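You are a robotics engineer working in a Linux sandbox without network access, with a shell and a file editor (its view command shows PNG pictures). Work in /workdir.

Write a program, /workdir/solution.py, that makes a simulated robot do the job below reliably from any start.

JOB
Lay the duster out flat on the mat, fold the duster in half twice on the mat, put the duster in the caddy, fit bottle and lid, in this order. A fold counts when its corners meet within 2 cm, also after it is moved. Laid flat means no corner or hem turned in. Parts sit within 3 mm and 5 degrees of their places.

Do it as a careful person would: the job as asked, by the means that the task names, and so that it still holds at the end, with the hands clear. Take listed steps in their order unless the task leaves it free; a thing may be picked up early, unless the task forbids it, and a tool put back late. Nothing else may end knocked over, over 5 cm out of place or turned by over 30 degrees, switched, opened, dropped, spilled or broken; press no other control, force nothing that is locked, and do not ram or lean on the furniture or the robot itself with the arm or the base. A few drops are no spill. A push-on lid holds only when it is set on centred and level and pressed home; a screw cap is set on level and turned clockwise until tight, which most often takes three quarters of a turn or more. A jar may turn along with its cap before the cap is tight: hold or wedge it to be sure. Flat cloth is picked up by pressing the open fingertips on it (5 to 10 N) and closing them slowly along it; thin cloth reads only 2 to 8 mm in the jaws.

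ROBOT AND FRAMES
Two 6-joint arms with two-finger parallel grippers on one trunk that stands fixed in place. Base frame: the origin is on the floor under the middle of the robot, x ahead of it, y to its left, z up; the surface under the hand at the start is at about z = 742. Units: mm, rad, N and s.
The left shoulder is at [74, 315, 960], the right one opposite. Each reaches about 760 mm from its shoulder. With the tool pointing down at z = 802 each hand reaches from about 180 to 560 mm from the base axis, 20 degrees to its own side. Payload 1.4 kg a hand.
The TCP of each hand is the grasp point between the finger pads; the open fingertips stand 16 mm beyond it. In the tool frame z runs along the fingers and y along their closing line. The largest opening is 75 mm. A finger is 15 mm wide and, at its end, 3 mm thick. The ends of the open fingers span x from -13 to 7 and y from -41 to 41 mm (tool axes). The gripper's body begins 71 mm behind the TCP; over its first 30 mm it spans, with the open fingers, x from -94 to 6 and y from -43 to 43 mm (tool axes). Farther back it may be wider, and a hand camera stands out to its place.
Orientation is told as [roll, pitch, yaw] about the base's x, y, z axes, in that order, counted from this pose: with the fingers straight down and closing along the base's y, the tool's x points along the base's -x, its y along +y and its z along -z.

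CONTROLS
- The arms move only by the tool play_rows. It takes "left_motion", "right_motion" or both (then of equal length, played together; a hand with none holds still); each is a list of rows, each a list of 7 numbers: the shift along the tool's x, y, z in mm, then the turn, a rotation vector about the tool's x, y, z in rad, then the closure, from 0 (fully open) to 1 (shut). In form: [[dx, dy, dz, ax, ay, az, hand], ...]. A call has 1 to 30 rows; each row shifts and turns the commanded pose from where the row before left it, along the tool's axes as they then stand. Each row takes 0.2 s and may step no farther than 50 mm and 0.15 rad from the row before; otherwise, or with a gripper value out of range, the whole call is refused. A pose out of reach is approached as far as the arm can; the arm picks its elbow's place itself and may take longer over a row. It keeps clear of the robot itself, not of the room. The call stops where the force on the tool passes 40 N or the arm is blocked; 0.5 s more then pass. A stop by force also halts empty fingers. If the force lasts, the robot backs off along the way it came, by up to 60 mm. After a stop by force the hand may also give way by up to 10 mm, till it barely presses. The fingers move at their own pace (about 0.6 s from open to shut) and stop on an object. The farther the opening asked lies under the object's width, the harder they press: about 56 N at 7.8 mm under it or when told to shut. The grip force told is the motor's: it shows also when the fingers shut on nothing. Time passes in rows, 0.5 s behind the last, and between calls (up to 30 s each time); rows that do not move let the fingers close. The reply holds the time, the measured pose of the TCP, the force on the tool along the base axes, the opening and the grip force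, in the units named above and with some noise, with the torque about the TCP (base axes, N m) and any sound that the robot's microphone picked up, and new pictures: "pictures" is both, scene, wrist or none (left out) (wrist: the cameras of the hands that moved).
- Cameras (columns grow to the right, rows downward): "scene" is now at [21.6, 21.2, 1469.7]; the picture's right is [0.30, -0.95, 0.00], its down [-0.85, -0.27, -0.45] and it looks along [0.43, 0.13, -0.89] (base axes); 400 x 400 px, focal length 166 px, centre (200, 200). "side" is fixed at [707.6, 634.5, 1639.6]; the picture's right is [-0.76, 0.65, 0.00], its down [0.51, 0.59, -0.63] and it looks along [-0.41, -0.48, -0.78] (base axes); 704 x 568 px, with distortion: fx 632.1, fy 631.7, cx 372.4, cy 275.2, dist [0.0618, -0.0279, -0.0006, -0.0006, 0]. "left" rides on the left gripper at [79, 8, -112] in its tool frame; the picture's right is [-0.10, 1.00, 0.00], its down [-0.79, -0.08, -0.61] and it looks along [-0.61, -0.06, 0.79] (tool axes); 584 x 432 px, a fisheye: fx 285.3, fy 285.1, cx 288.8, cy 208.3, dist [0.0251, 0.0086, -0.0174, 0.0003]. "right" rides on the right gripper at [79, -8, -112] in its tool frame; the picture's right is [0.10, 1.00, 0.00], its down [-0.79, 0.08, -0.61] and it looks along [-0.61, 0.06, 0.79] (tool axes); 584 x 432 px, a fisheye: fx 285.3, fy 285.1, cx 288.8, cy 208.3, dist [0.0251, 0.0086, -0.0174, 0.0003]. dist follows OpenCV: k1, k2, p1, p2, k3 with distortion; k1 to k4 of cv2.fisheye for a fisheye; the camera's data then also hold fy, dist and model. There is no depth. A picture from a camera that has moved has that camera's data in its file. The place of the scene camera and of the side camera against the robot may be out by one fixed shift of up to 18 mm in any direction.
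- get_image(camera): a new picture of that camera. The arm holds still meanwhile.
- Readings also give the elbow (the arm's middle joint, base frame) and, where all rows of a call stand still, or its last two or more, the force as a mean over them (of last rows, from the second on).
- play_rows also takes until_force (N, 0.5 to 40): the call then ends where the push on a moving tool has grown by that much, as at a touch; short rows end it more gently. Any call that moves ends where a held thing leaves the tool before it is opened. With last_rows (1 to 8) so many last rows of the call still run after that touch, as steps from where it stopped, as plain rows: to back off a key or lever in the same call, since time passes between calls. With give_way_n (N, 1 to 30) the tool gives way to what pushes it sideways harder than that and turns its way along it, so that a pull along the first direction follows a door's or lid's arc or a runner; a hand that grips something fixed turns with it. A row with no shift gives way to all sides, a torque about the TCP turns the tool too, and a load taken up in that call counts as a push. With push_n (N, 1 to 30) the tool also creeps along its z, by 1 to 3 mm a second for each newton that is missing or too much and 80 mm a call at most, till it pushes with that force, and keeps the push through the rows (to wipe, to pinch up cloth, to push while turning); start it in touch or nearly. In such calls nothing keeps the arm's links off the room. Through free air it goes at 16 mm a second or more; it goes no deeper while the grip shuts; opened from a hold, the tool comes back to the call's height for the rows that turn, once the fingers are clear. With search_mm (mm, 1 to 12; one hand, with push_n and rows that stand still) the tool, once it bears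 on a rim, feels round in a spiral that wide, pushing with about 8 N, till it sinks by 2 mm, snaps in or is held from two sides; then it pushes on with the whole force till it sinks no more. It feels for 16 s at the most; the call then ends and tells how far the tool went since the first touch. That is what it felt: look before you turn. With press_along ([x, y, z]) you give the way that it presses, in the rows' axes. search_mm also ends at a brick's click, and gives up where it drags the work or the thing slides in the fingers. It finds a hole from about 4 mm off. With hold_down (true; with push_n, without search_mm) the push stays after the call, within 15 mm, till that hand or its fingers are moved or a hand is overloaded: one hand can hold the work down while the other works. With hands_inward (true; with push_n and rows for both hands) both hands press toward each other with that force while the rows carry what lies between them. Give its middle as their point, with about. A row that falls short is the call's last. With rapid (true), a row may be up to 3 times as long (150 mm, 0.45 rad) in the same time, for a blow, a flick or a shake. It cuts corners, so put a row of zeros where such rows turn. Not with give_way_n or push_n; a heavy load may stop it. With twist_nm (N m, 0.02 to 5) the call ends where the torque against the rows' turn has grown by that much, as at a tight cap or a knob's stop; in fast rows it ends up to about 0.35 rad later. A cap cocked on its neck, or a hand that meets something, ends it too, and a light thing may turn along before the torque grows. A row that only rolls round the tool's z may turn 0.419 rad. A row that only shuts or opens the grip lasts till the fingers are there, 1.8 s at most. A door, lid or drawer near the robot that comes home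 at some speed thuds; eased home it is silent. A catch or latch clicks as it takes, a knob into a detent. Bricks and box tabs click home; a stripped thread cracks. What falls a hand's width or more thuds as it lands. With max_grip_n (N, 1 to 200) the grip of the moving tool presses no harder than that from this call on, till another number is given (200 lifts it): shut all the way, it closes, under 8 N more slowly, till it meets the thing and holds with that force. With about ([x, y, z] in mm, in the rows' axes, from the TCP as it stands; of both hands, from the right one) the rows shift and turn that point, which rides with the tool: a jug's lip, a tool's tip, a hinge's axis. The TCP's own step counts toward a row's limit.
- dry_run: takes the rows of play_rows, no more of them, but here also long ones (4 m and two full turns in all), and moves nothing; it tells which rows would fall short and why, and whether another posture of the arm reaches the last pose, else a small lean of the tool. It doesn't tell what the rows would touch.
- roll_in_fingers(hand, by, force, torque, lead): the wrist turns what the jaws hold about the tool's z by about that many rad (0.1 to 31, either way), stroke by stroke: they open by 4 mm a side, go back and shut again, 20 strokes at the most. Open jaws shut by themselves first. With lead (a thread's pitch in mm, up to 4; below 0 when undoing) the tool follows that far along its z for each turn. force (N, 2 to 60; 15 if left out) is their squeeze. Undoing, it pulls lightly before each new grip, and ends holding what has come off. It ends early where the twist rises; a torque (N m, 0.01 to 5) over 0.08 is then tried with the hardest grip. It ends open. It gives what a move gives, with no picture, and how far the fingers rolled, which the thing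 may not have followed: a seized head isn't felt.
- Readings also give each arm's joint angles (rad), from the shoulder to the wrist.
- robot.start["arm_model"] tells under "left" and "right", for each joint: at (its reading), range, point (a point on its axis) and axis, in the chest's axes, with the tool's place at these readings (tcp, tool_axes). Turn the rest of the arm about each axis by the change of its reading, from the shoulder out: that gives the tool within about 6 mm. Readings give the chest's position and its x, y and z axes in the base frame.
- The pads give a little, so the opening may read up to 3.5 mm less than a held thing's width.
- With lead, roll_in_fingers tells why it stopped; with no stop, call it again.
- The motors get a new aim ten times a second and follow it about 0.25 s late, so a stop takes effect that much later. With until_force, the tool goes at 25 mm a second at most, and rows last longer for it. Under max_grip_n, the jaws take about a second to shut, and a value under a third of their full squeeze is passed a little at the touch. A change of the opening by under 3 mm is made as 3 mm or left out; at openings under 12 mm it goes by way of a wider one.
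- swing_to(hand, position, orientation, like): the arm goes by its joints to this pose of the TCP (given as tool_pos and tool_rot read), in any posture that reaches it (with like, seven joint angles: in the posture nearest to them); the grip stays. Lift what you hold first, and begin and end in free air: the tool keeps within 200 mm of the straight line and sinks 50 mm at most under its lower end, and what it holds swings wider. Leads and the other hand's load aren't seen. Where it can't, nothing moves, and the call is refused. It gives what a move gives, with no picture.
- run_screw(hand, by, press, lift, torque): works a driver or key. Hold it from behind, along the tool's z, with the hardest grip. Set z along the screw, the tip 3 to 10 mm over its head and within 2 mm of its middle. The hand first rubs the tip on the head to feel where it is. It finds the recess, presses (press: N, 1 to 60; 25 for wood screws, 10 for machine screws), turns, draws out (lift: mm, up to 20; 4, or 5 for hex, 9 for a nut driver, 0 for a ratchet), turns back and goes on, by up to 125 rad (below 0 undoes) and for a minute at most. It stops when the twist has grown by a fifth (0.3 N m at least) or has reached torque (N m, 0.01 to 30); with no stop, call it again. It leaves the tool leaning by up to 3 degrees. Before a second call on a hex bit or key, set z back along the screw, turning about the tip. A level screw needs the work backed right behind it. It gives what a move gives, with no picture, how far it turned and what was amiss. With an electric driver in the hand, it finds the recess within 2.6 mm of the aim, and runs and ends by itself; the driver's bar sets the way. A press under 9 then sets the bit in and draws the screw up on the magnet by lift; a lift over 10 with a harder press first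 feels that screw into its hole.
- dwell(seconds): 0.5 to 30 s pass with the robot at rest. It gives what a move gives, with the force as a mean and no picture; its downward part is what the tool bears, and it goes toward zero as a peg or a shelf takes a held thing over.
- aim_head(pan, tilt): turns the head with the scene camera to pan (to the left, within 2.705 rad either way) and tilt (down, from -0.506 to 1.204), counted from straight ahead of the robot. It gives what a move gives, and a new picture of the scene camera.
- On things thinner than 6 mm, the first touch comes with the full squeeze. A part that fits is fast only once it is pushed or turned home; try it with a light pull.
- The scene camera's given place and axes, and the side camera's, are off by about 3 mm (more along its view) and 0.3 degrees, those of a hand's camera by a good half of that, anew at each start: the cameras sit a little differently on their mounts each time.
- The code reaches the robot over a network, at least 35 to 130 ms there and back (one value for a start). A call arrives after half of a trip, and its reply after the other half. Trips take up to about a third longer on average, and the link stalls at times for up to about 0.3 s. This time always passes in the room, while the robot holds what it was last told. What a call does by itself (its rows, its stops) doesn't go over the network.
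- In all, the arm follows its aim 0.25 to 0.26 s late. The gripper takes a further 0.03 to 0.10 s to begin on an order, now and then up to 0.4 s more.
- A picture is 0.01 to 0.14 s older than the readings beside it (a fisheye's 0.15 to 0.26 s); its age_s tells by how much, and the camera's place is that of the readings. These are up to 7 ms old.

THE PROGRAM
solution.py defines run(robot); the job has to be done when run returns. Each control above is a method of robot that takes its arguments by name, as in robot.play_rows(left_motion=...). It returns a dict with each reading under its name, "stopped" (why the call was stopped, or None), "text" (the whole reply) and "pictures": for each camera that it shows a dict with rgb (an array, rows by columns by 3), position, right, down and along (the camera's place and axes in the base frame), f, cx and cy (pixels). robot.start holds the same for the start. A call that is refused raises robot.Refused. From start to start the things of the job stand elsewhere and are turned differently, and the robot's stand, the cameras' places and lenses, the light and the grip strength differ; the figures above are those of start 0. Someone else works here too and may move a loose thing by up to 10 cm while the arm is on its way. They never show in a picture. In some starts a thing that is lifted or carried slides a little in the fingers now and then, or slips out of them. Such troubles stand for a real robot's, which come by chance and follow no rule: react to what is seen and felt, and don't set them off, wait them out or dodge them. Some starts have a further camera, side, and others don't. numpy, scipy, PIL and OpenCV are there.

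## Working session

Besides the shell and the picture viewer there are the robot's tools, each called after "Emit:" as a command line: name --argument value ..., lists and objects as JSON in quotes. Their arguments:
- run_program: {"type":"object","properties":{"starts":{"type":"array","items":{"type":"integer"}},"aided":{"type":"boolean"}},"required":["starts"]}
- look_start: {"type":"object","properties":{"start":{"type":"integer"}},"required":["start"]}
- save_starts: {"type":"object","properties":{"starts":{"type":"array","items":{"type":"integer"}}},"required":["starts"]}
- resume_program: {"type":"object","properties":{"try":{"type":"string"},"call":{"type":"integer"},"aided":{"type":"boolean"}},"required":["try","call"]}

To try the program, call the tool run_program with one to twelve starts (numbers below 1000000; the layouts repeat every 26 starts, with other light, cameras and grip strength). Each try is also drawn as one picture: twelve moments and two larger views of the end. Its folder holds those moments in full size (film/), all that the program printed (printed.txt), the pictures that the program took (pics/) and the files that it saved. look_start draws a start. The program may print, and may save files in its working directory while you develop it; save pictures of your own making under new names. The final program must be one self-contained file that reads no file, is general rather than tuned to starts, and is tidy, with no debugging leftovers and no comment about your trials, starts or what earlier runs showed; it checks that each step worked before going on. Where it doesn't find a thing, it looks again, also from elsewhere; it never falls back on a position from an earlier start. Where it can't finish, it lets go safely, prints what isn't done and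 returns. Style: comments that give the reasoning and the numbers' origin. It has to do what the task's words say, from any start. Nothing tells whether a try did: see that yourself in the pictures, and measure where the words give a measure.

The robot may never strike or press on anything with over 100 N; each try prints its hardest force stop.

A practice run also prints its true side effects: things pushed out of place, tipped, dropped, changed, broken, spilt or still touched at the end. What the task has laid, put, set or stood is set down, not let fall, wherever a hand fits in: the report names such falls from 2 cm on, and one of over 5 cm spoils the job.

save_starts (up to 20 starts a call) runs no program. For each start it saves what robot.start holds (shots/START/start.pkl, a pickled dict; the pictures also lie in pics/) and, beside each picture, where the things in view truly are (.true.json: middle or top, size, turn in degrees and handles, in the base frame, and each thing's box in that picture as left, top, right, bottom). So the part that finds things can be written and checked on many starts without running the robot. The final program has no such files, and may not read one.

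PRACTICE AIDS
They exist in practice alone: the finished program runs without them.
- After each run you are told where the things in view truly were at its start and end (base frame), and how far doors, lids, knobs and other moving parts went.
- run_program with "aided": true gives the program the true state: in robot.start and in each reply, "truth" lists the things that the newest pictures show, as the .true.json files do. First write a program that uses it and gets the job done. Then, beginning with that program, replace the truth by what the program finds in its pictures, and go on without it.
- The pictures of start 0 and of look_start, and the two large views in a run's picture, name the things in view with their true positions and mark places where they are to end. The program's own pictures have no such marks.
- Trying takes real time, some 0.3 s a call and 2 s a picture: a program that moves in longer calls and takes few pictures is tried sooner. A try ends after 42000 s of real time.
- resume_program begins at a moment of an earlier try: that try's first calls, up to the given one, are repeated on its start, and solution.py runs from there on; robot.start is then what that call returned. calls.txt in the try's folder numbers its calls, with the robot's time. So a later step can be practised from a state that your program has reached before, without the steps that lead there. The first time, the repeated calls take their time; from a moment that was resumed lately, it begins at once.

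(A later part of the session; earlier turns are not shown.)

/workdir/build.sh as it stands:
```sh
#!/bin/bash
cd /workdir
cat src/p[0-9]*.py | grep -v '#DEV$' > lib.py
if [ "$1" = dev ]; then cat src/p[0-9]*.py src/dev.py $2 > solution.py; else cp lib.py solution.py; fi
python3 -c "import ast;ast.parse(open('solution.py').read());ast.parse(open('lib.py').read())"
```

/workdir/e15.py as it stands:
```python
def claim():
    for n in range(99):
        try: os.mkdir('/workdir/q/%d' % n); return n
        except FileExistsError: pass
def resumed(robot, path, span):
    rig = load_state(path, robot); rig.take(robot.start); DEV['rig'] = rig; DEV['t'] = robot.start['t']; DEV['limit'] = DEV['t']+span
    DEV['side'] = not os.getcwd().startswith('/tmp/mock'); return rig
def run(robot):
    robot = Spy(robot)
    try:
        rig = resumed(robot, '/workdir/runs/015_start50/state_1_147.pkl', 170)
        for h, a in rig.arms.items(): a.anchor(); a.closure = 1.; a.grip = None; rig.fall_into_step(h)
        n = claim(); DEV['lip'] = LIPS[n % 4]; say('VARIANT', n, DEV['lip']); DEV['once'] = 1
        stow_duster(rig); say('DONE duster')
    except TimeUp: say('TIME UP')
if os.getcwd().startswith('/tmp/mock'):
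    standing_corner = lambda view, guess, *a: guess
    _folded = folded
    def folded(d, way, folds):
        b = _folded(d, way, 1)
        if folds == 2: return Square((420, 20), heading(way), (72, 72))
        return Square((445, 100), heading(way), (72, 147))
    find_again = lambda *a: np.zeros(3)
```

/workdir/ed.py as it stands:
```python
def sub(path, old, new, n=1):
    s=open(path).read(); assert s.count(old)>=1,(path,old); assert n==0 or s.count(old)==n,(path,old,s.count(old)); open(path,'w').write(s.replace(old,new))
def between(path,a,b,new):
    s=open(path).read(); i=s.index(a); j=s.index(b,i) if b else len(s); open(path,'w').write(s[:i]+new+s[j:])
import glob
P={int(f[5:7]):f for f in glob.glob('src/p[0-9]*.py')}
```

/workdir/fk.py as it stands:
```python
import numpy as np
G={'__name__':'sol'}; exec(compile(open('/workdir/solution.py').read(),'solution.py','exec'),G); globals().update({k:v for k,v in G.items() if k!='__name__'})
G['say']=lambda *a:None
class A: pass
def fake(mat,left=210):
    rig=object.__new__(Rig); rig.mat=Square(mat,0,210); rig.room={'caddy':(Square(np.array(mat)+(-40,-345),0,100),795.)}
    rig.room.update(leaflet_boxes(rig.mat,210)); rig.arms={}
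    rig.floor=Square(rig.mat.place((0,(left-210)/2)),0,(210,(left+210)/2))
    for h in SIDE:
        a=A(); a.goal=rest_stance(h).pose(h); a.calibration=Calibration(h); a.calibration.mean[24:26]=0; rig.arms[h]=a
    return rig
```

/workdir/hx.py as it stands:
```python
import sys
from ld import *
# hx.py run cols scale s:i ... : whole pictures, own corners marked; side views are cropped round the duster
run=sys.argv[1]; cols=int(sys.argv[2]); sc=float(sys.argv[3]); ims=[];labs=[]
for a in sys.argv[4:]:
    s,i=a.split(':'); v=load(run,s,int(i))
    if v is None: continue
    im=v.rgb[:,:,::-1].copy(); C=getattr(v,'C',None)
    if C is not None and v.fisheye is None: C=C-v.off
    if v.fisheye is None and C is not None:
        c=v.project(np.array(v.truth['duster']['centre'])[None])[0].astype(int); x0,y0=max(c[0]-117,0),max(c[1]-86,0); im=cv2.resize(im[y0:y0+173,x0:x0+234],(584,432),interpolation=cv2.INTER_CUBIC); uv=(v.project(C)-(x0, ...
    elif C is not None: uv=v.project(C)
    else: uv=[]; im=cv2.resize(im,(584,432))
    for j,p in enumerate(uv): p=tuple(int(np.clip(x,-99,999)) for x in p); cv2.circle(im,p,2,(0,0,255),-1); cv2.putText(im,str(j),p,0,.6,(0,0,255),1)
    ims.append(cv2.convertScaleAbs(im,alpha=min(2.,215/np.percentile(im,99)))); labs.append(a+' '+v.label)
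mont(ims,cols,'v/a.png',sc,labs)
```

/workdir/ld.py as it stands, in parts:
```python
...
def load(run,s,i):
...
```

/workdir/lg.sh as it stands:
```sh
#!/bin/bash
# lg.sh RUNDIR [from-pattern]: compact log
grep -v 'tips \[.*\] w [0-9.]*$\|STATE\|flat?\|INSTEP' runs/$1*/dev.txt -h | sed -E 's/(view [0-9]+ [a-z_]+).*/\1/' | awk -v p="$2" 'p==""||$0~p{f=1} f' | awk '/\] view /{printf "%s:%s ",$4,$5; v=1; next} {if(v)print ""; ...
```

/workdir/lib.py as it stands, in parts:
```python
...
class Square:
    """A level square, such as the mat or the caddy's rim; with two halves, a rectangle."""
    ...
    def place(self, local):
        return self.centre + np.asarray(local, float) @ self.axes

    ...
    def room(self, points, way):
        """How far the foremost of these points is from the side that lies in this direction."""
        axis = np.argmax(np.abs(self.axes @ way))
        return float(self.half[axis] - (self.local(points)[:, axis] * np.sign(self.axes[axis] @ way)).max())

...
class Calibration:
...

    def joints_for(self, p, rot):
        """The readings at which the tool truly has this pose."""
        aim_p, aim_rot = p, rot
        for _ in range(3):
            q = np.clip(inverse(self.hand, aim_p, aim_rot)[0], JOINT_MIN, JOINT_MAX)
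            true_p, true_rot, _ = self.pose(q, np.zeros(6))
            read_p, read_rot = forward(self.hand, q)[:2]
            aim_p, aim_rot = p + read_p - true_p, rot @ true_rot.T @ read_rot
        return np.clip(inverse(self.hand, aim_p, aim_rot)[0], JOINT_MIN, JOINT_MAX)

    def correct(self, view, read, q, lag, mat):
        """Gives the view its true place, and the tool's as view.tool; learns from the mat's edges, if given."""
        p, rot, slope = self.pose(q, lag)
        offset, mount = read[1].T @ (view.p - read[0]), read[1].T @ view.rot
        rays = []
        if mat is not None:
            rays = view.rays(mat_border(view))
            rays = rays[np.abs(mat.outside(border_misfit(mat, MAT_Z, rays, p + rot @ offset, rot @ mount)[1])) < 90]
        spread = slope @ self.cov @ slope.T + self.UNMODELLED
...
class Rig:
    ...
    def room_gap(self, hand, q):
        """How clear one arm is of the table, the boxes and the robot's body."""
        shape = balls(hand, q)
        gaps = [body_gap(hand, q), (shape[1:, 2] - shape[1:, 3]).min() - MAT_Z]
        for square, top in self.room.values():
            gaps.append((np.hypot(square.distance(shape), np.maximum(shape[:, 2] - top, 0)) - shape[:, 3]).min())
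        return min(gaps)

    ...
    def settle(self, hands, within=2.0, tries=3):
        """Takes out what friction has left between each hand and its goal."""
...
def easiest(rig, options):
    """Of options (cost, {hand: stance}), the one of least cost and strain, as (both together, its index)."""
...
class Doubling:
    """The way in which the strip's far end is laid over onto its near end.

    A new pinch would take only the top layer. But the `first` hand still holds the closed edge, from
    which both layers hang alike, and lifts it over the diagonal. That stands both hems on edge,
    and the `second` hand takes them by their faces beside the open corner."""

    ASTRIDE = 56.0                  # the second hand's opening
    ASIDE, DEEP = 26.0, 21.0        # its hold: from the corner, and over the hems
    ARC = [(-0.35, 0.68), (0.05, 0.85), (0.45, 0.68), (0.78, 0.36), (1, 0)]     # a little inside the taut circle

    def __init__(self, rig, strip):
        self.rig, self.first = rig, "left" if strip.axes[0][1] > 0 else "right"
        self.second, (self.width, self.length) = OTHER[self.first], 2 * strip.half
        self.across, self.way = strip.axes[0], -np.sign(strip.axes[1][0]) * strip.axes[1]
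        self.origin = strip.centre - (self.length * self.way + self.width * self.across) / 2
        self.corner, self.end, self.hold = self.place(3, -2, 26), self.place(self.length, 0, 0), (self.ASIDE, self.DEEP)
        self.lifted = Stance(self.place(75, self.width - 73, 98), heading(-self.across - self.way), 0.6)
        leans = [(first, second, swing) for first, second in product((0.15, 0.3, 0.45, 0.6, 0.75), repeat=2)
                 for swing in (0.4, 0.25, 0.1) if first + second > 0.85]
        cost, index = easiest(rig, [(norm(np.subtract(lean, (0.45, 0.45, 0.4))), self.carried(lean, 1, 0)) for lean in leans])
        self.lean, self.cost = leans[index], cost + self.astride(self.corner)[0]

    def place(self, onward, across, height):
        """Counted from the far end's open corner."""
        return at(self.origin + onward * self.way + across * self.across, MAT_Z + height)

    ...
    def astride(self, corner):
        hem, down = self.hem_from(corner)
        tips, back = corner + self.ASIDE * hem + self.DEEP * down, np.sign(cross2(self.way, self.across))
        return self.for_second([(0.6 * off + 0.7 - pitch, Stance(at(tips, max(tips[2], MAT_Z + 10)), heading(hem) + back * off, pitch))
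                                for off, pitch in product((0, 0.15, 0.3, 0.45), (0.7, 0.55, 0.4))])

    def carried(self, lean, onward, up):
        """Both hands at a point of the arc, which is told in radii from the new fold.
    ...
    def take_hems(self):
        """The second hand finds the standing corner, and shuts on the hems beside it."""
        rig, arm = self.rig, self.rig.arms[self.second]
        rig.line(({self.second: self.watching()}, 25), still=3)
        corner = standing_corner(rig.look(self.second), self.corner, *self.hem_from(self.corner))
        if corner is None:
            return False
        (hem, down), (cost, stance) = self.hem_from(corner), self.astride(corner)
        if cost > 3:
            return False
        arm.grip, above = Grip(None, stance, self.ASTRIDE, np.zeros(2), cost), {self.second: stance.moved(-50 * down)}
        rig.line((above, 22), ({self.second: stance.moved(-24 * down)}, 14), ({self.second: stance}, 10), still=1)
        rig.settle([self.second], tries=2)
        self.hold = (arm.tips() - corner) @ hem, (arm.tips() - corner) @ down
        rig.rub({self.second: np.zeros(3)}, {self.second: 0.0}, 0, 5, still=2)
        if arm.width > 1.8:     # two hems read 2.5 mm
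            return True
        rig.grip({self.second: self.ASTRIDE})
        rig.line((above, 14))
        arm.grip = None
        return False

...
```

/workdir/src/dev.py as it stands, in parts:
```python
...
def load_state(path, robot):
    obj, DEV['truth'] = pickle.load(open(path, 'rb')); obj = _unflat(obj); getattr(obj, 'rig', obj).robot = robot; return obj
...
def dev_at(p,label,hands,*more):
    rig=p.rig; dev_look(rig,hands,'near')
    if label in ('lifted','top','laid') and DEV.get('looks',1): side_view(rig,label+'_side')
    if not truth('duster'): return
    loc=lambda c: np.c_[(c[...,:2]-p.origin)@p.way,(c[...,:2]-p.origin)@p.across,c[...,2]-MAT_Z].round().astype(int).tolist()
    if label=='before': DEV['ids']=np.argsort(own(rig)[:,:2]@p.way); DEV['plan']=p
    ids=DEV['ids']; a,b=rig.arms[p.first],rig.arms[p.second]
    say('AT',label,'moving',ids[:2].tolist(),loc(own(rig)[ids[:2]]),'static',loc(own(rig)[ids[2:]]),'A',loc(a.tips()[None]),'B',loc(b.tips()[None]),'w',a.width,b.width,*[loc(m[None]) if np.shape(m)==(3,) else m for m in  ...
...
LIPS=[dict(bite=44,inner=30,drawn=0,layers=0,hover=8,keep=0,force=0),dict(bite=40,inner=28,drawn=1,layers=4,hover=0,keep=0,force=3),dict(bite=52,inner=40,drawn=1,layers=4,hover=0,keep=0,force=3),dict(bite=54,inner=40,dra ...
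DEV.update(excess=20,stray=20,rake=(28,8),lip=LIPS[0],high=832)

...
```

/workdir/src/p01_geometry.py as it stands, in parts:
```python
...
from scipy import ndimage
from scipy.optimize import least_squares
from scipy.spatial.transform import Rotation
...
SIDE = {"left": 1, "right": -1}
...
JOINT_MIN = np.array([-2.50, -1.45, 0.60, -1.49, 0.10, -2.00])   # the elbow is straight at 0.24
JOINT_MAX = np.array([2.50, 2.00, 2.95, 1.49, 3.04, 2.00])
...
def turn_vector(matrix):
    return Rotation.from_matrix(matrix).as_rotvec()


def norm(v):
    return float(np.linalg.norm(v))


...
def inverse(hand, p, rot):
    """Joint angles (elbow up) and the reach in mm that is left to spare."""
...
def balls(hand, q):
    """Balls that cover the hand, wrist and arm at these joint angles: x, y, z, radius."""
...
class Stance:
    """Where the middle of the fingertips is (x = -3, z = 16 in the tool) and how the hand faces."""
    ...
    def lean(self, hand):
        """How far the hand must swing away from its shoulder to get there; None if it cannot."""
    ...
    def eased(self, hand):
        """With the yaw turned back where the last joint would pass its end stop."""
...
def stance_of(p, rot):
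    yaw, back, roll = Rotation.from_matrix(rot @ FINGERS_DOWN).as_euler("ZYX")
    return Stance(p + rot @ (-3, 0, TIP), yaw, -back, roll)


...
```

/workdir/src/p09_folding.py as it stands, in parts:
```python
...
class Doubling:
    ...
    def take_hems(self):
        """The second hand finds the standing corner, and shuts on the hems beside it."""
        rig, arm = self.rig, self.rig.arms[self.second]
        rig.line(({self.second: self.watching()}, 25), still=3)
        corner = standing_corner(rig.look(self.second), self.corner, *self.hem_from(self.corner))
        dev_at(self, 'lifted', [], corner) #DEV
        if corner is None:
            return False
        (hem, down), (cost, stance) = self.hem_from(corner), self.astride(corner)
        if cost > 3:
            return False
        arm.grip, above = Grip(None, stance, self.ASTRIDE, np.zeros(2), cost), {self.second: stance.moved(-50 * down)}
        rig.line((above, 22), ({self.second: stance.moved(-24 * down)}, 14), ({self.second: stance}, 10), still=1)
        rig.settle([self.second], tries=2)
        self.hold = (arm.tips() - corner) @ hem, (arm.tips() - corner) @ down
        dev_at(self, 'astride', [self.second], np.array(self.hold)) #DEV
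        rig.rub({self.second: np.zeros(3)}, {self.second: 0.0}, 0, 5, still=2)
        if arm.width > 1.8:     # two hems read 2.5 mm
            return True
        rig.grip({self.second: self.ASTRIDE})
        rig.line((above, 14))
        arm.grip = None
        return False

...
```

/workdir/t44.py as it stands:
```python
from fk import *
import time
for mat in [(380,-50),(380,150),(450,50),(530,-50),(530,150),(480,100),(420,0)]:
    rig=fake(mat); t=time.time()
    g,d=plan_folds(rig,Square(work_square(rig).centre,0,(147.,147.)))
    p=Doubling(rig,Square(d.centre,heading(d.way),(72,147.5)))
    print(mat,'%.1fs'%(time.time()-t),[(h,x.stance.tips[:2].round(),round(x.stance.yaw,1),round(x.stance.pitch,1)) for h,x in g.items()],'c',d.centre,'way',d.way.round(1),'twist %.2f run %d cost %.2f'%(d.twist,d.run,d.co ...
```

View /workdir/v/a.png

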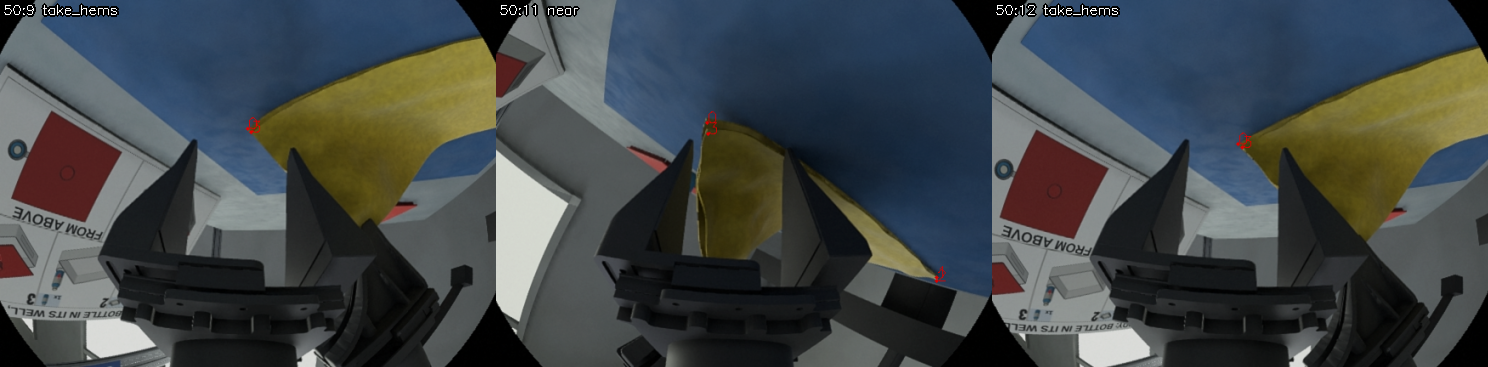

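```bash
cd /workdir; cat > t47.py <<'E'
from ld import *
from fk import *
import glob
rig=load_state(glob.glob('runs/032_start50/state_1*')[0],None)
v=load('032',50,11); print('actual q',inverse('right',*v.tool)[0].round(2), stance_of(*v.tool).__dict__)
p=Doubling(rig,Square((445.3,44.3),1.87,(74.25,148.5)))
c=p.place(5,0,17); cost,st=p.astride(c); print(cost,st.__dict__, 'lean',st.eased('right').lean('right'), st.eased('right').yaw)
pose=st.pose('right'); print('goal',stance_of(*pose).__dict__,inverse('right',*pose)[0].round(2))
a=rig.arms['right']; q=a.calibration.joints_for(*pose); print('read q',q.round(2),stance_of(*a.calibration.pose(q,np.zeros(6))[:2]).__dict__, a.calibration.mean[:6].round(3))
print(balls('right',inverse('right',*v.tool)[0]).round()); print(rig.room_gap('right',inverse('right',*pose)[0]),{k:(s.centre,t) for k,(s,t) in rig.room.items()})
E
python3 t47.py; sed -n '/^def inverse/,/^def facing/p' src/p01_geometry.py
```

```text
actual q [ 0.39  1.27  0.76  0.79  0.83 -1.79] {'tips': array([577.8053808 ,  15.90703311, 758.76261388]), 'yaw': 2.4768711282818767, 'pitch': 0.5937567807680598, 'roll': -0.5572364753389556}
0.7481249999999999 {'tips': array([575.37518526,  32.36713541, 758.57169911]), 'yaw': 2.167615465058224, 'pitch': 0.7, 'roll': 0.0} lean 0.47812499999999997 2.167615465058224
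goal {'tips': array([575.37518526,  32.36713541, 758.57169911]), 'yaw': 2.5318259680640787, 'pitch': 0.5986370384300569, 'roll': -0.5905391734075711} [ 0.41  1.31  0.71  0.8   0.81 -1.8 ]
read q [ 0.41  1.41  0.6   0.95  0.81 -1.78] {'tips': array([552.58713832,  22.55458339, 728.92889703]), 'yaw': 2.472989691887965, 'pitch': 0.6461417933221453, 'roll': -0.48970337161161026} [-0.    -0.009  0.005 -0.044 -0.009 -0.026]
[[ 576.   -8.  788.   24.]
 [ 567.  -24.  820.   38.]
 [ 556.  -37.  855.   52.]
 [ 516.  -56.  826.   26.]
 [ 595.   -6.  872.   26.]
 [ 558.  -70.  888.   40.]
 [ 609.  -99.  832.   22.]
 [ 641. -122.  803.   24.]
 [ 560.  -92.  910.   44.]
 [ 614.  -70.  929.   44.]
 [ 539. -101.  980.   52.]
 [ 482. -125.  995.   62.]
 [ 425. -148. 1009.   64.]
 [ 368. -172. 1023.   64.]
 [ 312. -195. 1037.   62.]
 [ 195. -244.  999.   44.]
 [  78. -292.  960.   44.]]
34.12357058338148 {"leaflet's foot": (array([1219.45868656,   51.09197019]), 830.0), "leaflet's top": (array([1274.45861772,   51.17899058]), 1010.0), 'lid': (array([481.74635812, 473.97518574]), np.float64(754.2267238633876)), 'knob': (array([481.74635812, 473.97518574]), np.float64(782.0)), 'bottle': (array([493.48840965, 309.20538472]), np.float64(846.0)), 'caddy': (array([ 441.02003522, -292.76920841]), 797.0), 'well': (array([ 566.71989381, -292.95775834]), 777.0)}
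def inverse(hand, p, rot):
    """Joint angles (elbow up) and the reach in mm that is left to spare."""
    s = SIDE[hand]
    wrist = p - 44 * rot[:, 0] - 166.3 * rot[:, 2] - arm_base(hand)
    azimuth = heading(wrist)
    out = at(along(azimuth), 0)
    across = np.array([-out[1], out[0], 0.0])
    z = rot[:, 2]
    pitch = np.arctan2(-z[2], z @ out)
    r = np.hypot(*wrist[:2]) - 20 - 74 * np.cos(pitch)
    h = wrist[2] + 74 * np.sin(pitch)
    upper, fore, span = 264.0, np.hypot(245, 60), np.hypot(r, h)
    bend = np.arccos(np.clip((span**2 - upper**2 - fore**2) / (2 * upper * fore), -1, 1))
    shoulder = np.arctan2(r, h) - np.arctan2(fore * np.sin(bend), upper + fore * np.cos(bend))
    elbow = bend + np.arctan2(60, 245)
    x0 = -np.sin(pitch) * out - np.cos(pitch) * UP
    y0 = np.array([z[1] * x0[2] - z[2] * x0[1], z[2] * x0[0] - z[0] * x0[2], z[0] * x0[1] - z[1] * x0[0]])
    roll = np.arctan2(rot[:, 0] @ y0, rot[:, 0] @ x0)
    q = [-s * azimuth, shoulder, elbow, pitch - shoulder - elbow + np.pi / 2,
         np.pi / 2 + s * np.arcsin(np.clip(z @ across, -1, 1)), -s * roll]
    return np.array(q), upper + fore - span


def reaches(hand, p, rot, spare=14.0, margin=0.07):
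    """The margins cover the few mm and degrees by which the true arm differs."""
    q, left = inverse(hand, p, rot)
    return left >= spare and np.all(q >= JOINT_MIN + margin) and np.all(q <= JOINT_MAX - margin)


# Balls that cover a hand, as x, y, z in the tool's axes and radius: from the task's
# figures for the fingers, body and camera, and the pictures for the rest.
HAND_BALLS = np.array([(-8, 0, -22, 24), (-24, 0, -55, 38), (-44, 0, -88, 52), (-44, 52, -80, 26),
                       (-44, -52, -80, 26), (-44, 0, -135, 40), (35, 0, -118, 22), (84, 0, -116, 24)], float)
FINGER_BALLS = np.array([(-3, 30, 0, 22), (-3, -30, 0, 22), (-25, 44, -45, 26), (-25, -44, -45, 26)], float)   # open


def balls(hand, q):
    """Balls that cover the hand, wrist and arm at these joint angles: x, y, z, radius."""
    p, rot, points, axes = forward(hand, q)
    shoulder, elbow, wrist, last = points[1:5]
    arm = [last, last + 62 * SIDE[hand] * axes[4]] + [*np.linspace(wrist, elbow, 5), (shoulder + elbow) / 2, shoulder]
    radii = [44, 44, 52, 62, 64, 64, 62, 44, 44]    # the forearm is cranked, so it needs larger ones
    return np.vstack([np.c_[p + HAND_BALLS[:, :3] @ rot.T, HAND_BALLS[:, 3]], np.c_[arm, radii]])


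def gap(a, b):
    """The least distance between two sets of balls."""
    return float((np.linalg.norm(a[:, None, :3] - b[:, :3], axis=2) - a[:, None, 3] - b[:, 3]).min())


def body_gap(hand, q):
    """How clear an arm keeps of its own shoulder and of the beam that carries it.

    The robot cuts a move short of these; the sizes are fitted to where dry_run says so."""
    p, rot = forward(hand, q)[:2]
    shape = np.vstack([np.c_[p + FINGER_BALLS[:, :3] @ rot.T, FINGER_BALLS[:, 3]], balls(hand, q)])
    beam = np.hypot(np.maximum(shape[:, 0] - 175, 0), np.maximum(shape[:, 2] - 870, 0)) - shape[:, 3]
    return min(beam[:-1].min(), gap(shape[:12], shape[-2:]) - 22)


def bearing(hand, p):
    return heading(np.asarray(p)[:2] - arm_base(hand)[:2])


def facing(yaw, pitch=0.0, roll=0.0):
```

```bash
cd /workdir; python3 - <<'E'
import pickle
s=pickle.load(open('shots/0/start.pkl','rb'))
for j in s['arm_model']['right']['joints'] if 'joints' in s['arm_model']['right'] else s['arm_model']['right'].items(): print(str(j)[:200])
E
sed -n 1,30p src/p01_geometry.py; python3 - <<'E'
from ed import *
between(P[3],"    def joints_for(","    def correct(",'''    def joints_for(self, p, rot):
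        """The readings at which the tool truly has this pose. At an end stop it gives up 1 degree rather than 1 mm."""
        q, weights = np.clip(inverse(self.hand, p, rot)[0], JOINT_MIN, JOINT_MAX), np.repeat((1, 57), 3)
        for _ in range(6):
            true_p, true_rot, slope = self.pose(q, np.zeros(6))
            error = weights * np.r_[p - true_p, turn_vector(rot @ true_rot.T)]
            bounds = np.maximum(JOINT_MIN - q, -0.3), np.minimum(JOINT_MAX - q, 0.3)
            step = lsq_linear(weights[:, None] * slope[:, :6], error, bounds, method="bvls").x
            q = q + step
            if norm(step) < 0.002:
                break
        return q

''')
sub(P[1],"import least_squares","import least_squares, lsq_linear")
E
./build.sh dev e15.py; python3 t47.py | head -4; cat > t48.py <<'E'
from fk import *
import glob,time
rig=load_state(glob.glob('runs/032_start50/state_1*')[0],None); rng=np.random.default_rng(0); errs=[]; T=0
for h in SIDE:
  c=rig.arms[h].calibration
  for k in range(400):
    st=Stance((rng.uniform(220,650),SIDE[h]*rng.uniform(-150,450),rng.uniform(745,1150)),rng.uniform(-2,2),rng.uniform(-.5,.8))
    try: pose=st.pose(h)
    except Failed: continue
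    t=time.time(); q=c.joints_for(*pose); T+=time.time()-t; p,r,_=c.pose(q,np.zeros(6)); errs.append((norm(p-pose[0]),57*norm(turn_vector(r@pose[1].T))))
print(len(errs),np.percentile(errs,[50,90,99,100],axis=0).round(2),T/len(errs))
E
python3 t48.py
```

```text
('at', [0.8306, 0.41085, 0.0, 1.34443, 1.38073, 1.57341, 0.81734])
('range', [[-2.58309, 3.01942], [-1.53589, 2.05949], [0.0, 0.0], [0.03491, 3.05433], [-1.53589, 1.53589], [0.03491, 3.10669], [-2.05949, 2.05949]])
('point', [[60.0, -300.0, -40.9], [73.5, -285.2, 0.0], [73.5, -285.2, 0.0], [144.6, -207.4, 242.0], [314.5, -21.4, 256.1], [341.4, 8.0, 182.3], [315.0, -21.0, 146.8]])
('axis', [[0.0, 0.0, 1.0], [-0.7383, 0.6745, 0.0], [0.0, 0.0, 0.0], [-0.7383, 0.6745, 0.0], [-0.7383, 0.6745, 0.0], [-0.6745, -0.7383, -0.0056], [0.0057, 0.0024, -1.0]])
('slides', [False, False, False, False, False, False, False])
('tcp', [271.7, -21.3, 15.5])
('tool_axes', [[-0.9999, -0.0132, -0.0058], [-0.0132, 0.9999, 0.0023], [0.0057, 0.0024, -1.0]])
import re
from itertools import product

import cv2
import numpy as np
from scipy import ndimage
from scipy.optimize import least_squares
from scipy.spatial.transform import Rotation

# ----------------------------------------------------------------------------
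# Geometry and kinematics (mm, rad)
# ----------------------------------------------------------------------------

MAT_Z = 742.0       # top of the mat, from the task
TABLE_Z = 740.0     # the mat is 2 mm thick
MAT_HALF = 210.0    # the mat is 420 mm square
TIP = 16.0          # the fingertips stand this far beyond the TCP
OPENING = 75.0
UP = np.array([0.0, 0.0, 1.0])
FINGERS_DOWN = np.diag([-1.0, 1.0, -1.0])   # tool axes at roll = pitch = yaw = 0
SIDE = {"left": 1, "right": -1}
OTHER = {"left": "right", "right": "left"}

# Joint ranges of robot.start["arm_model"] (its third joint is locked and left
# out), less a margin for the friction lead that is added to every command.
JOINT_MIN = np.array([-2.50, -1.45, 0.60, -1.49, 0.10, -2.00])   # the elbow is straight at 0.24
JOINT_MAX = np.array([2.50, 2.00, 2.95, 1.49, 3.04, 2.00])


class Failed(Exception):
actual q [ 0.39  1.27  0.76  0.79  0.83 -1.79] {'tips': array([577.8053808 ,  15.90703311, 758.76261388]), 'yaw': 2.4768711282818767, 'pitch': 0.5937567807680598, 'roll': -0.5572364753389556}
0.7481249999999999 {'tips': array([575.37518526,  32.36713541, 758.57169911]), 'yaw': 2.167615465058224, 'pitch': 0.7, 'roll': 0.0} lean 0.47812499999999997 2.167615465058224
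goal {'tips': array([575.37518526,  32.36713541, 758.57169911]), 'yaw': 2.5318259680640787, 'pitch': 0.5986370384300569, 'roll': -0.5905391734075711} [ 0.41  1.31  0.71  0.8   0.81 -1.8 ]
read q [ 0.41  1.36  0.6   0.87  0.81 -1.77] {'tips': array([575.41044139,  32.3870167 , 758.60184795]), 'yaw': 2.5301601573386305, 'pitch': 0.5929285744631532, 'roll': -0.6028047101071694} [-0.    -0.009  0.005 -0.044 -0.009 -0.026]
800 [[0.   0.  ]
 [0.01 0.03]
 [0.11 0.51]
 [0.28 0.87]] 0.0024314144253730773
```

```bash
cd /workdir; rm -rf q; mkdir q
```

```text
(no output)
```

Emit:
resume_program --try "015_start50" --call 126 --aided true

```text
start 50: the program ran to its end; ended at 404 s after 77 calls; force stops 0; side effects: none; picture: runs/033_start50/film.png
truly, at the start (base frame, mm): duster middle [447.0, 56.0, 769.0], its own corners [[445.0, 64.0, 746.0], [468.0, -24.0, 743.0], [445.0, 114.0, 778.0], [463.0, 168.0, 743.0]], 19% lying open; mat top [480.0, 50.0, 742.0], turned -90.0 degrees; caddy top [440.0, -295.0, 744.0], turned -90.0 degrees; polish bottle middle [493.0, 309.0, 792.0], turned 132.0 degrees; caddy lid middle [482.0, 474.0, 760.0], turned 161.0 degrees; caddy middle [464.0, -295.0, 767.0], turned -90.0 degrees
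truly, at the end (base frame, mm): duster middle [430.0, -293.0, 748.0], its own corners [[347.0, -260.0, 757.0], [360.0, -218.0, 745.0], [359.0, -217.0, 750.0], [363.0, -219.0, 754.0]], 27% lying open; mat top [480.0, 50.0, 742.0], turned -90.0 degrees; caddy top [440.0, -295.0, 744.0], turned -90.0 degrees; polish bottle middle [493.0, 309.0, 792.0], turned 132.0 degrees; caddy lid middle [482.0, 474.0, 760.0], turned 161.0 degrees; caddy middle [464.0, -295.0, 767.0], turned -90.0 degrees
```

```bash
cd /workdir; ./lg.sh 033 FOLD
```

```text
[26 313s] FOLD size [148.8 298. ] at [446.   43.9] yaw 1.87 stray -13.56 1.80 spread 0.50 gaps [297.    4.4 297.9   3.2 298.9 296.1] top 765.00 open 0.50
[26 313s] doubling left cost 0.76 lean (0.45, 0.45, 0.4) origin [610.3  16.7] way [-95.6 -29.5]
[27 319s] AT before moving [0, 3] [[0, 2, 2], [1, 3, 5]] static [[297, 3, 1], [299, 0, 4]] A [[19, 134, 11]] B [[36, -36, 66]] w 2.10 56.00
9:take_hems 10:lifted_side 
[33 326s] AT lifted moving [0, 3] [[3, 3, 12], [6, 4, 17]] static [[297, 3, 1], [299, 0, 4]] A [[76, 74, 100]] B [[34, -36, 66]] w 2.10 56.00 [[6, 1, 17]]
11:near 
[37 333s]   tips right [577.9  33.6 763.5] w 56.00
[37 333s] AT astride moving [0, 3] [[2, 5, 11], [7, 5, 16]] static [[297, 3, 1], [299, 0, 4]] A [[76, 74, 101]] B [[26, 26, 22]] w 2.10 56.00 [27.4 16. ]
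12:perform 13:top_side 
[41 340s] AT top moving [0, 3] [[146, 7, 99], [160, 8, 98]] static [[290, 1, 1], [290, -1, 4]] A [[156, 127, 118]] B [[158, 30, 108]] w 2.10 1.80 1 [[291, 0, 2]]
14:near 
[45 348s]   tips right [347.4 -35.6 759.9] w 1.80
15:laid_side 
[46 348s] AT laid moving [0, 3] [[267, 5, 14], [268, 9, 5]] static [[290, 1, 1], [290, -1, 5]] A [[270, 124, 22]] B [[267, 27, 18]] w 2.10 1.80
16:look_at 17:look_at 
[51 358s] AT after moving [0, 3] [[269, -4, 18], [280, -1, 7]] static [[290, 1, 1], [290, -1, 5]] A [[189, 109, 222]] B [[183, 48, 172]] w 0.00 0.00
[51 358s] FOLD size [147.2 147.8] at [372.7  25.9] yaw 0.40 stray -2.04 2.16 spread 0.25 gaps [27.9  4.6 10.6 15.6 25.  12.6] top 765.00 open 0.27
18:look_at 19:pinch 
[60 378s] PINCH right Spot [440.3  54.9 744. ] q 0.00 angle 0.00 own 0 148.37 bite 44 draw 0.00 cost 0.16 yaw 113 pitch 0.20 shift [0. 0. 0.] err [ 1.4 -1.1  4. ] F [0.7 0.7 2.2]
[62 382s] lifted [1.8]
20:near 
[63 382s]   tips right [430.8  53.1 762.8] w 1.80
21:held_side 22:turned_side 23:carried_side 24:carried_side 25:near 
[72 397s]   tips right [ 441.  -362.1  758.4] w 1.80
26:inside_side 27:look_at 
[77 404s] in caddy -12.52
[77 404s] FOLD size [157.9 152.6] at [ 432.7 -291.9] yaw -1.52 stray -7.48 11.59 spread 0.28 gaps [45.6  5.2  6.  44.1 45.2  9.5] top 764.00 open 0.27
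[77 404s] DONE duster
[64 382s] PK held [[20, 1, 18], [-10, 1, 1], [-10, -2, 5], [0, 1, 8]] at [343.  -68.8] max 34.48 tips [430.8  53.1 762.8] w 1.80
[66 388s] PK turned [[-4, -20, 19], [2, 8, 1], [0, 10, 5], [2, 2, 8]] at [342.   49.4] max 34.84 tips [436.6 -62.  766.5] w 1.80
[68 391s] PK carried [[-6, -21, 21], [3, 9, 1], [1, 10, 5], [1, 2, 7]] at [350.2 -81.1] max 37.16 tips [ 438.  -175.7  824.7] w 1.80
[70 394s] PK carried [[-9, -13, 40], [3, 4, 1], [1, 7, 2], [4, 2, 6]] at [ 357.2 -157.1] max 44.20 tips [ 439.5 -269.7  807.9] w 1.80
[73 397s] PK inside [[-10, -32, 15], [3, 11, 3], [2, 12, 7], [6, 9, 13]] at [ 356.7 -229.1] max 46.50 tips [ 441.  -362.1  758.4] w 1.80
```

```bash
cd /workdir; python3 hx.py 033 4 0.66 50:11 50:12 50:14 50:15 50:16 50:17 50:19 50:20 50:22 50:24 50:26 50:27
```

```text
(no output)
```

View /workdir/v/a.png

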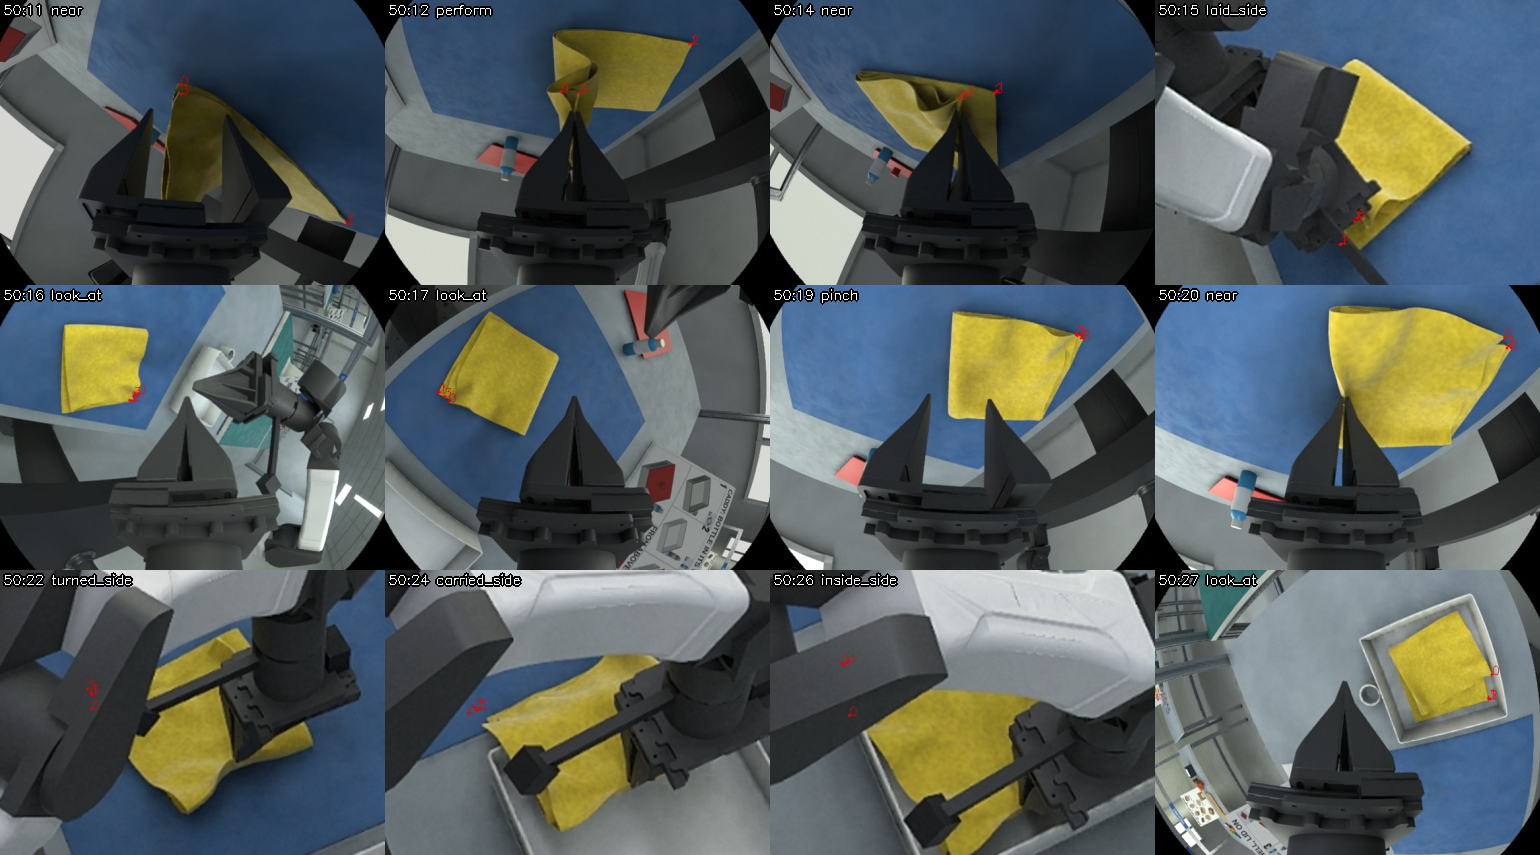

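```bash
cd /workdir; python3 - <<'E'
from ed import *
f=P[9]
sub(f,'''        leans = [(first, second, swing) for first, second in product((0.15, 0.3, 0.45, 0.6, 0.75), repeat=2)
                 for swing in (0.4, 0.25, 0.1) if first + second > 0.85]
        cost, index = easiest(rig, [(norm(np.subtract(lean, (0.45, 0.45, 0.4))), self.carried(lean, 1, 0)) for lean in leans])
''','''        # The hems slope when they are gripped. Unless that hand then comes upright, the open edge sags in a flute.
        leans = [lean for lean in product((0.45, 0.6, 0.75, 0.9), (0, 0.15, 0.3, 0.45), (0.4, 0.25, 0.1)) if sum(lean[:2]) > 0.7]
        cost, index = easiest(rig, [(np.abs(np.subtract(lean, (0.6, 0, 0.4))) @ (0.3, 2, 1), self.carried(lean, 1, 0)) for lean in leans])
''')
sub(f,"(0.6 * off + 0.7 - pitch,","(0.6 * off + 0.85 - pitch,")
sub(f,"(0.7, 0.55, 0.4))])","(0.85, 0.7, 0.55, 0.4))])")
sub(f,"self.place(3, -2, 26)","self.place(4, 4, 14)")
sub(f,"ASIDE, DEEP = 26.0, 21.0","ASIDE, DEEP = 28.0, 21.0")
sub(f,"rig.settle([self.second], tries=2)\n        self.hold","rig.settle([self.second])\n        self.hold")
sub(f,"if arm.width > 1.8:     # two hems read 2.5 mm","if arm.width > 1.5:     # two hems read 1.8 to 2.5 mm")
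sub(f,"dev_at(self, 'astride', [self.second], np.array(self.hold))","dev_at(self, 'astride', [self.second], np.array(self.hold), stance.pitch)")
between('src/dev.py',"LIPS=[","DEV.update(",'''LIPS=[dict(bite=56,inner=46,drawn=1,layers=4,hover=0,keep=1,force=6),dict(bite=38,inner=28,drawn=1,layers=4,hover=0,keep=1,force=5),dict(bite=72,inner=62,drawn=1,layers=4,hover=0,keep=0,force=6),dict(bite=54,inner=40,drawn=0,layers=3,hover=2,keep=0,force=0)]
''')
E
./build.sh dev e15.py; python3 t44.py | cut -d'|' -f2; rm -rf q; mkdir q
```

```text
 dbl 4.13 (0.45, 0.3, 0.1) yawoff 0.00 right astride 1.75 watch 0.14
 dbl 4.68 (0.45, 0.3, 0.1) yawoff 0.00 left astride 2.30 watch 0.33
 dbl 1.17 (0.9, 0, 0.4) yawoff 0.24 left astride 0.98 watch 0.03
 dbl 1.22 (0.9, 0, 0.4) yawoff 0.28 left astride 1.13 watch 0.16
 dbl 1.57 (0.9, 0, 0.4) yawoff 0.25 left astride 1.48 watch 0.31
 dbl 1.17 (0.9, 0, 0.4) yawoff 0.24 left astride 0.98 watch 0.03
 dbl 1.25 (0.9, 0, 0.4) yawoff 0.24 left astride 1.06 watch 0.03
```

Emit:
resume_program --try "015_start50" --call 126 --aided true

```text
start 50: the program ran to its end; ended at 411 s after 79 calls; force stops 0; side effects: none; picture: runs/034_start50/film.png
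truly, at the start (base frame, mm): duster middle [447.0, 56.0, 769.0], its own corners [[445.0, 64.0, 746.0], [468.0, -24.0, 743.0], [445.0, 114.0, 778.0], [463.0, 168.0, 743.0]], 19% lying open; mat top [480.0, 50.0, 742.0], turned -90.0 degrees; caddy top [440.0, -295.0, 744.0], turned -90.0 degrees; polish bottle middle [493.0, 309.0, 792.0], turned 132.0 degrees; caddy lid middle [482.0, 474.0, 760.0], turned 161.0 degrees; caddy middle [464.0, -295.0, 767.0], turned -90.0 degrees
truly, at the end (base frame, mm): duster middle [431.0, -322.0, 751.0], its own corners [[358.0, -275.0, 754.0], [346.0, -260.0, 745.0], [346.0, -271.0, 754.0], [360.0, -261.0, 748.0]], 25% lying open; mat top [480.0, 50.0, 742.0], turned -90.0 degrees; caddy top [440.0, -295.0, 744.0], turned -90.0 degrees; polish bottle middle [493.0, 309.0, 792.0], turned 132.0 degrees; caddy lid middle [482.0, 474.0, 760.0], turned 161.0 degrees; caddy middle [464.0, -295.0, 767.0], turned -90.0 degrees
```

```bash
cd /workdir; ./lg.sh 034 FOLD
```

```text
[26 316s] FOLD size [148.9 297. ] at [446.8  44. ] yaw 1.87 stray -9.32 2.41 spread 0.50 gaps [298.6   5.  298.8   3.2 299.8 297.6] top 763.00 open 0.50
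[26 316s] doubling left cost 0.97 lean (0.75, 0, 0.4) origin [610.6  16.7] way [-95.5 -29.5]
[27 321s] AT before moving [0, 3] [[-1, 5, 2], [0, 5, 5]] static [[297, 4, 1], [298, 0, 4]] A [[22, 136, 9]] B [[38, -37, 65]] w 2.10 55.60
9:take_hems 10:lifted_side 
[33 329s] AT lifted moving [0, 3] [[1, 4, 12], [5, 6, 17]] static [[297, 4, 1], [298, 0, 4]] A [[75, 75, 98]] B [[34, -37, 66]] w 2.10 55.60 [[3, 3, 15]]
11:near 
[38 337s]   tips right [577.5  40.8 767.5] w 55.60
[38 337s] AT astride moving [0, 3] [[2, 23, 4], [7, 23, 8]] static [[296, 4, 1], [297, 0, 4]] A [[74, 74, 100]] B [[24, 33, 25]] w 2.10 55.60 [34.3 14.7] 0.85
12:perform 13:top_side 
[42 344s] AT top moving [0, 3] [[110, 66, 14], [150, 9, 110]] static [[295, 2, 1], [295, -1, 4]] A [[157, 133, 117]] B [[155, 32, 109]] w 2.10 1.40 1 [[295, 2, 2]]
14:near 
[46 352s]   tips right [338.4 -29.4 760.4] w 1.40
15:laid_side 
[47 352s] AT laid moving [0, 3] [[257, 15, 16], [265, 13, 19]] static [[295, 2, 1], [295, -1, 4]] A [[278, 134, 18]] B [[274, 36, 18]] w 2.10 1.40
16:look_at 17:look_at 
[52 366s] AT after moving [0, 3] [[269, 17, 19], [288, 14, 9]] static [[294, 3, 1], [296, 2, 5]] A [[244, 205, 147]] B [[180, 44, 172]] w 0.00 0.00
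[52 366s] FOLD size [147.2 149.2] at [367.1  28. ] yaw 0.39 stray -3.39 1.27 spread 0.26 gaps [34.1  4.6 15.1 21.7 34.1 14.7] top 784.00 open 0.27
18:look_at 19:pinch 
[61 384s] PINCH right Spot [435.   56.2 744. ] q 0.00 angle 0.00 own 0 134.02 bite 56 draw 28.00 cost 0.08 yaw 112 pitch 0.10 shift [0. 0. 0.] err [ 0.7 -3.1 -2.7] F [-6.7 -7.8  8.2]
[63 387s] lifted [3.8]
20:near 
[64 387s]   tips right [391.7  42.2 758.1] w 3.80
21:held_side 22:turned_side 23:carried_side 24:carried_side 25:near 
[74 404s]   tips right [ 443.9 -363.7  759.7] w 3.50
26:inside_side 27:look_at 
[79 411s] in caddy -5.67
[79 411s] FOLD size [143.1 159. ] at [ 434.5 -317.5] yaw -1.40 stray -8.49 3.12 spread 0.26 gaps [21.2 14.2 18.2 15.4 12.6 14.4] top 782.00 open 0.25
[79 411s] DONE duster
[65 387s] PK held [[13, 14, 14], [-5, -8, 1], [-4, -9, 5], [-4, 4, 6]] at [332.5 -64.8] max 31.26 tips [391.7  42.2 758.1] w 3.80
[68 396s] PK turned [[11, -10, 9], [-6, 4, 1], [-10, 4, 4], [4, 2, 5]] at [331.2  13.9] max 25.73 tips [407.9 -72.6 766.2] w 3.50
[70 399s] PK carried [[13, -7, 13], [-7, 5, 1], [-10, -1, 5], [4, 3, 5]] at [ 340.5 -134.1] max 26.23 tips [ 430.8 -183.2  825.4] w 3.50
[72 401s] PK carried [[3, -12, 63], [-4, 6, 37], [-8, 0, 54], [8, 6, 54]] at [ 354.2 -179.6] max 31.84 tips [ 441.  -273.9  804.8] w 3.50
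[75 404s] PK inside [[6, -9, 12], [-6, 7, 3], [-6, -4, 12], [8, 6, 7]] at [ 352.  -268.1] max 21.93 tips [ 443.9 -363.7  759.7] w 3.50
```

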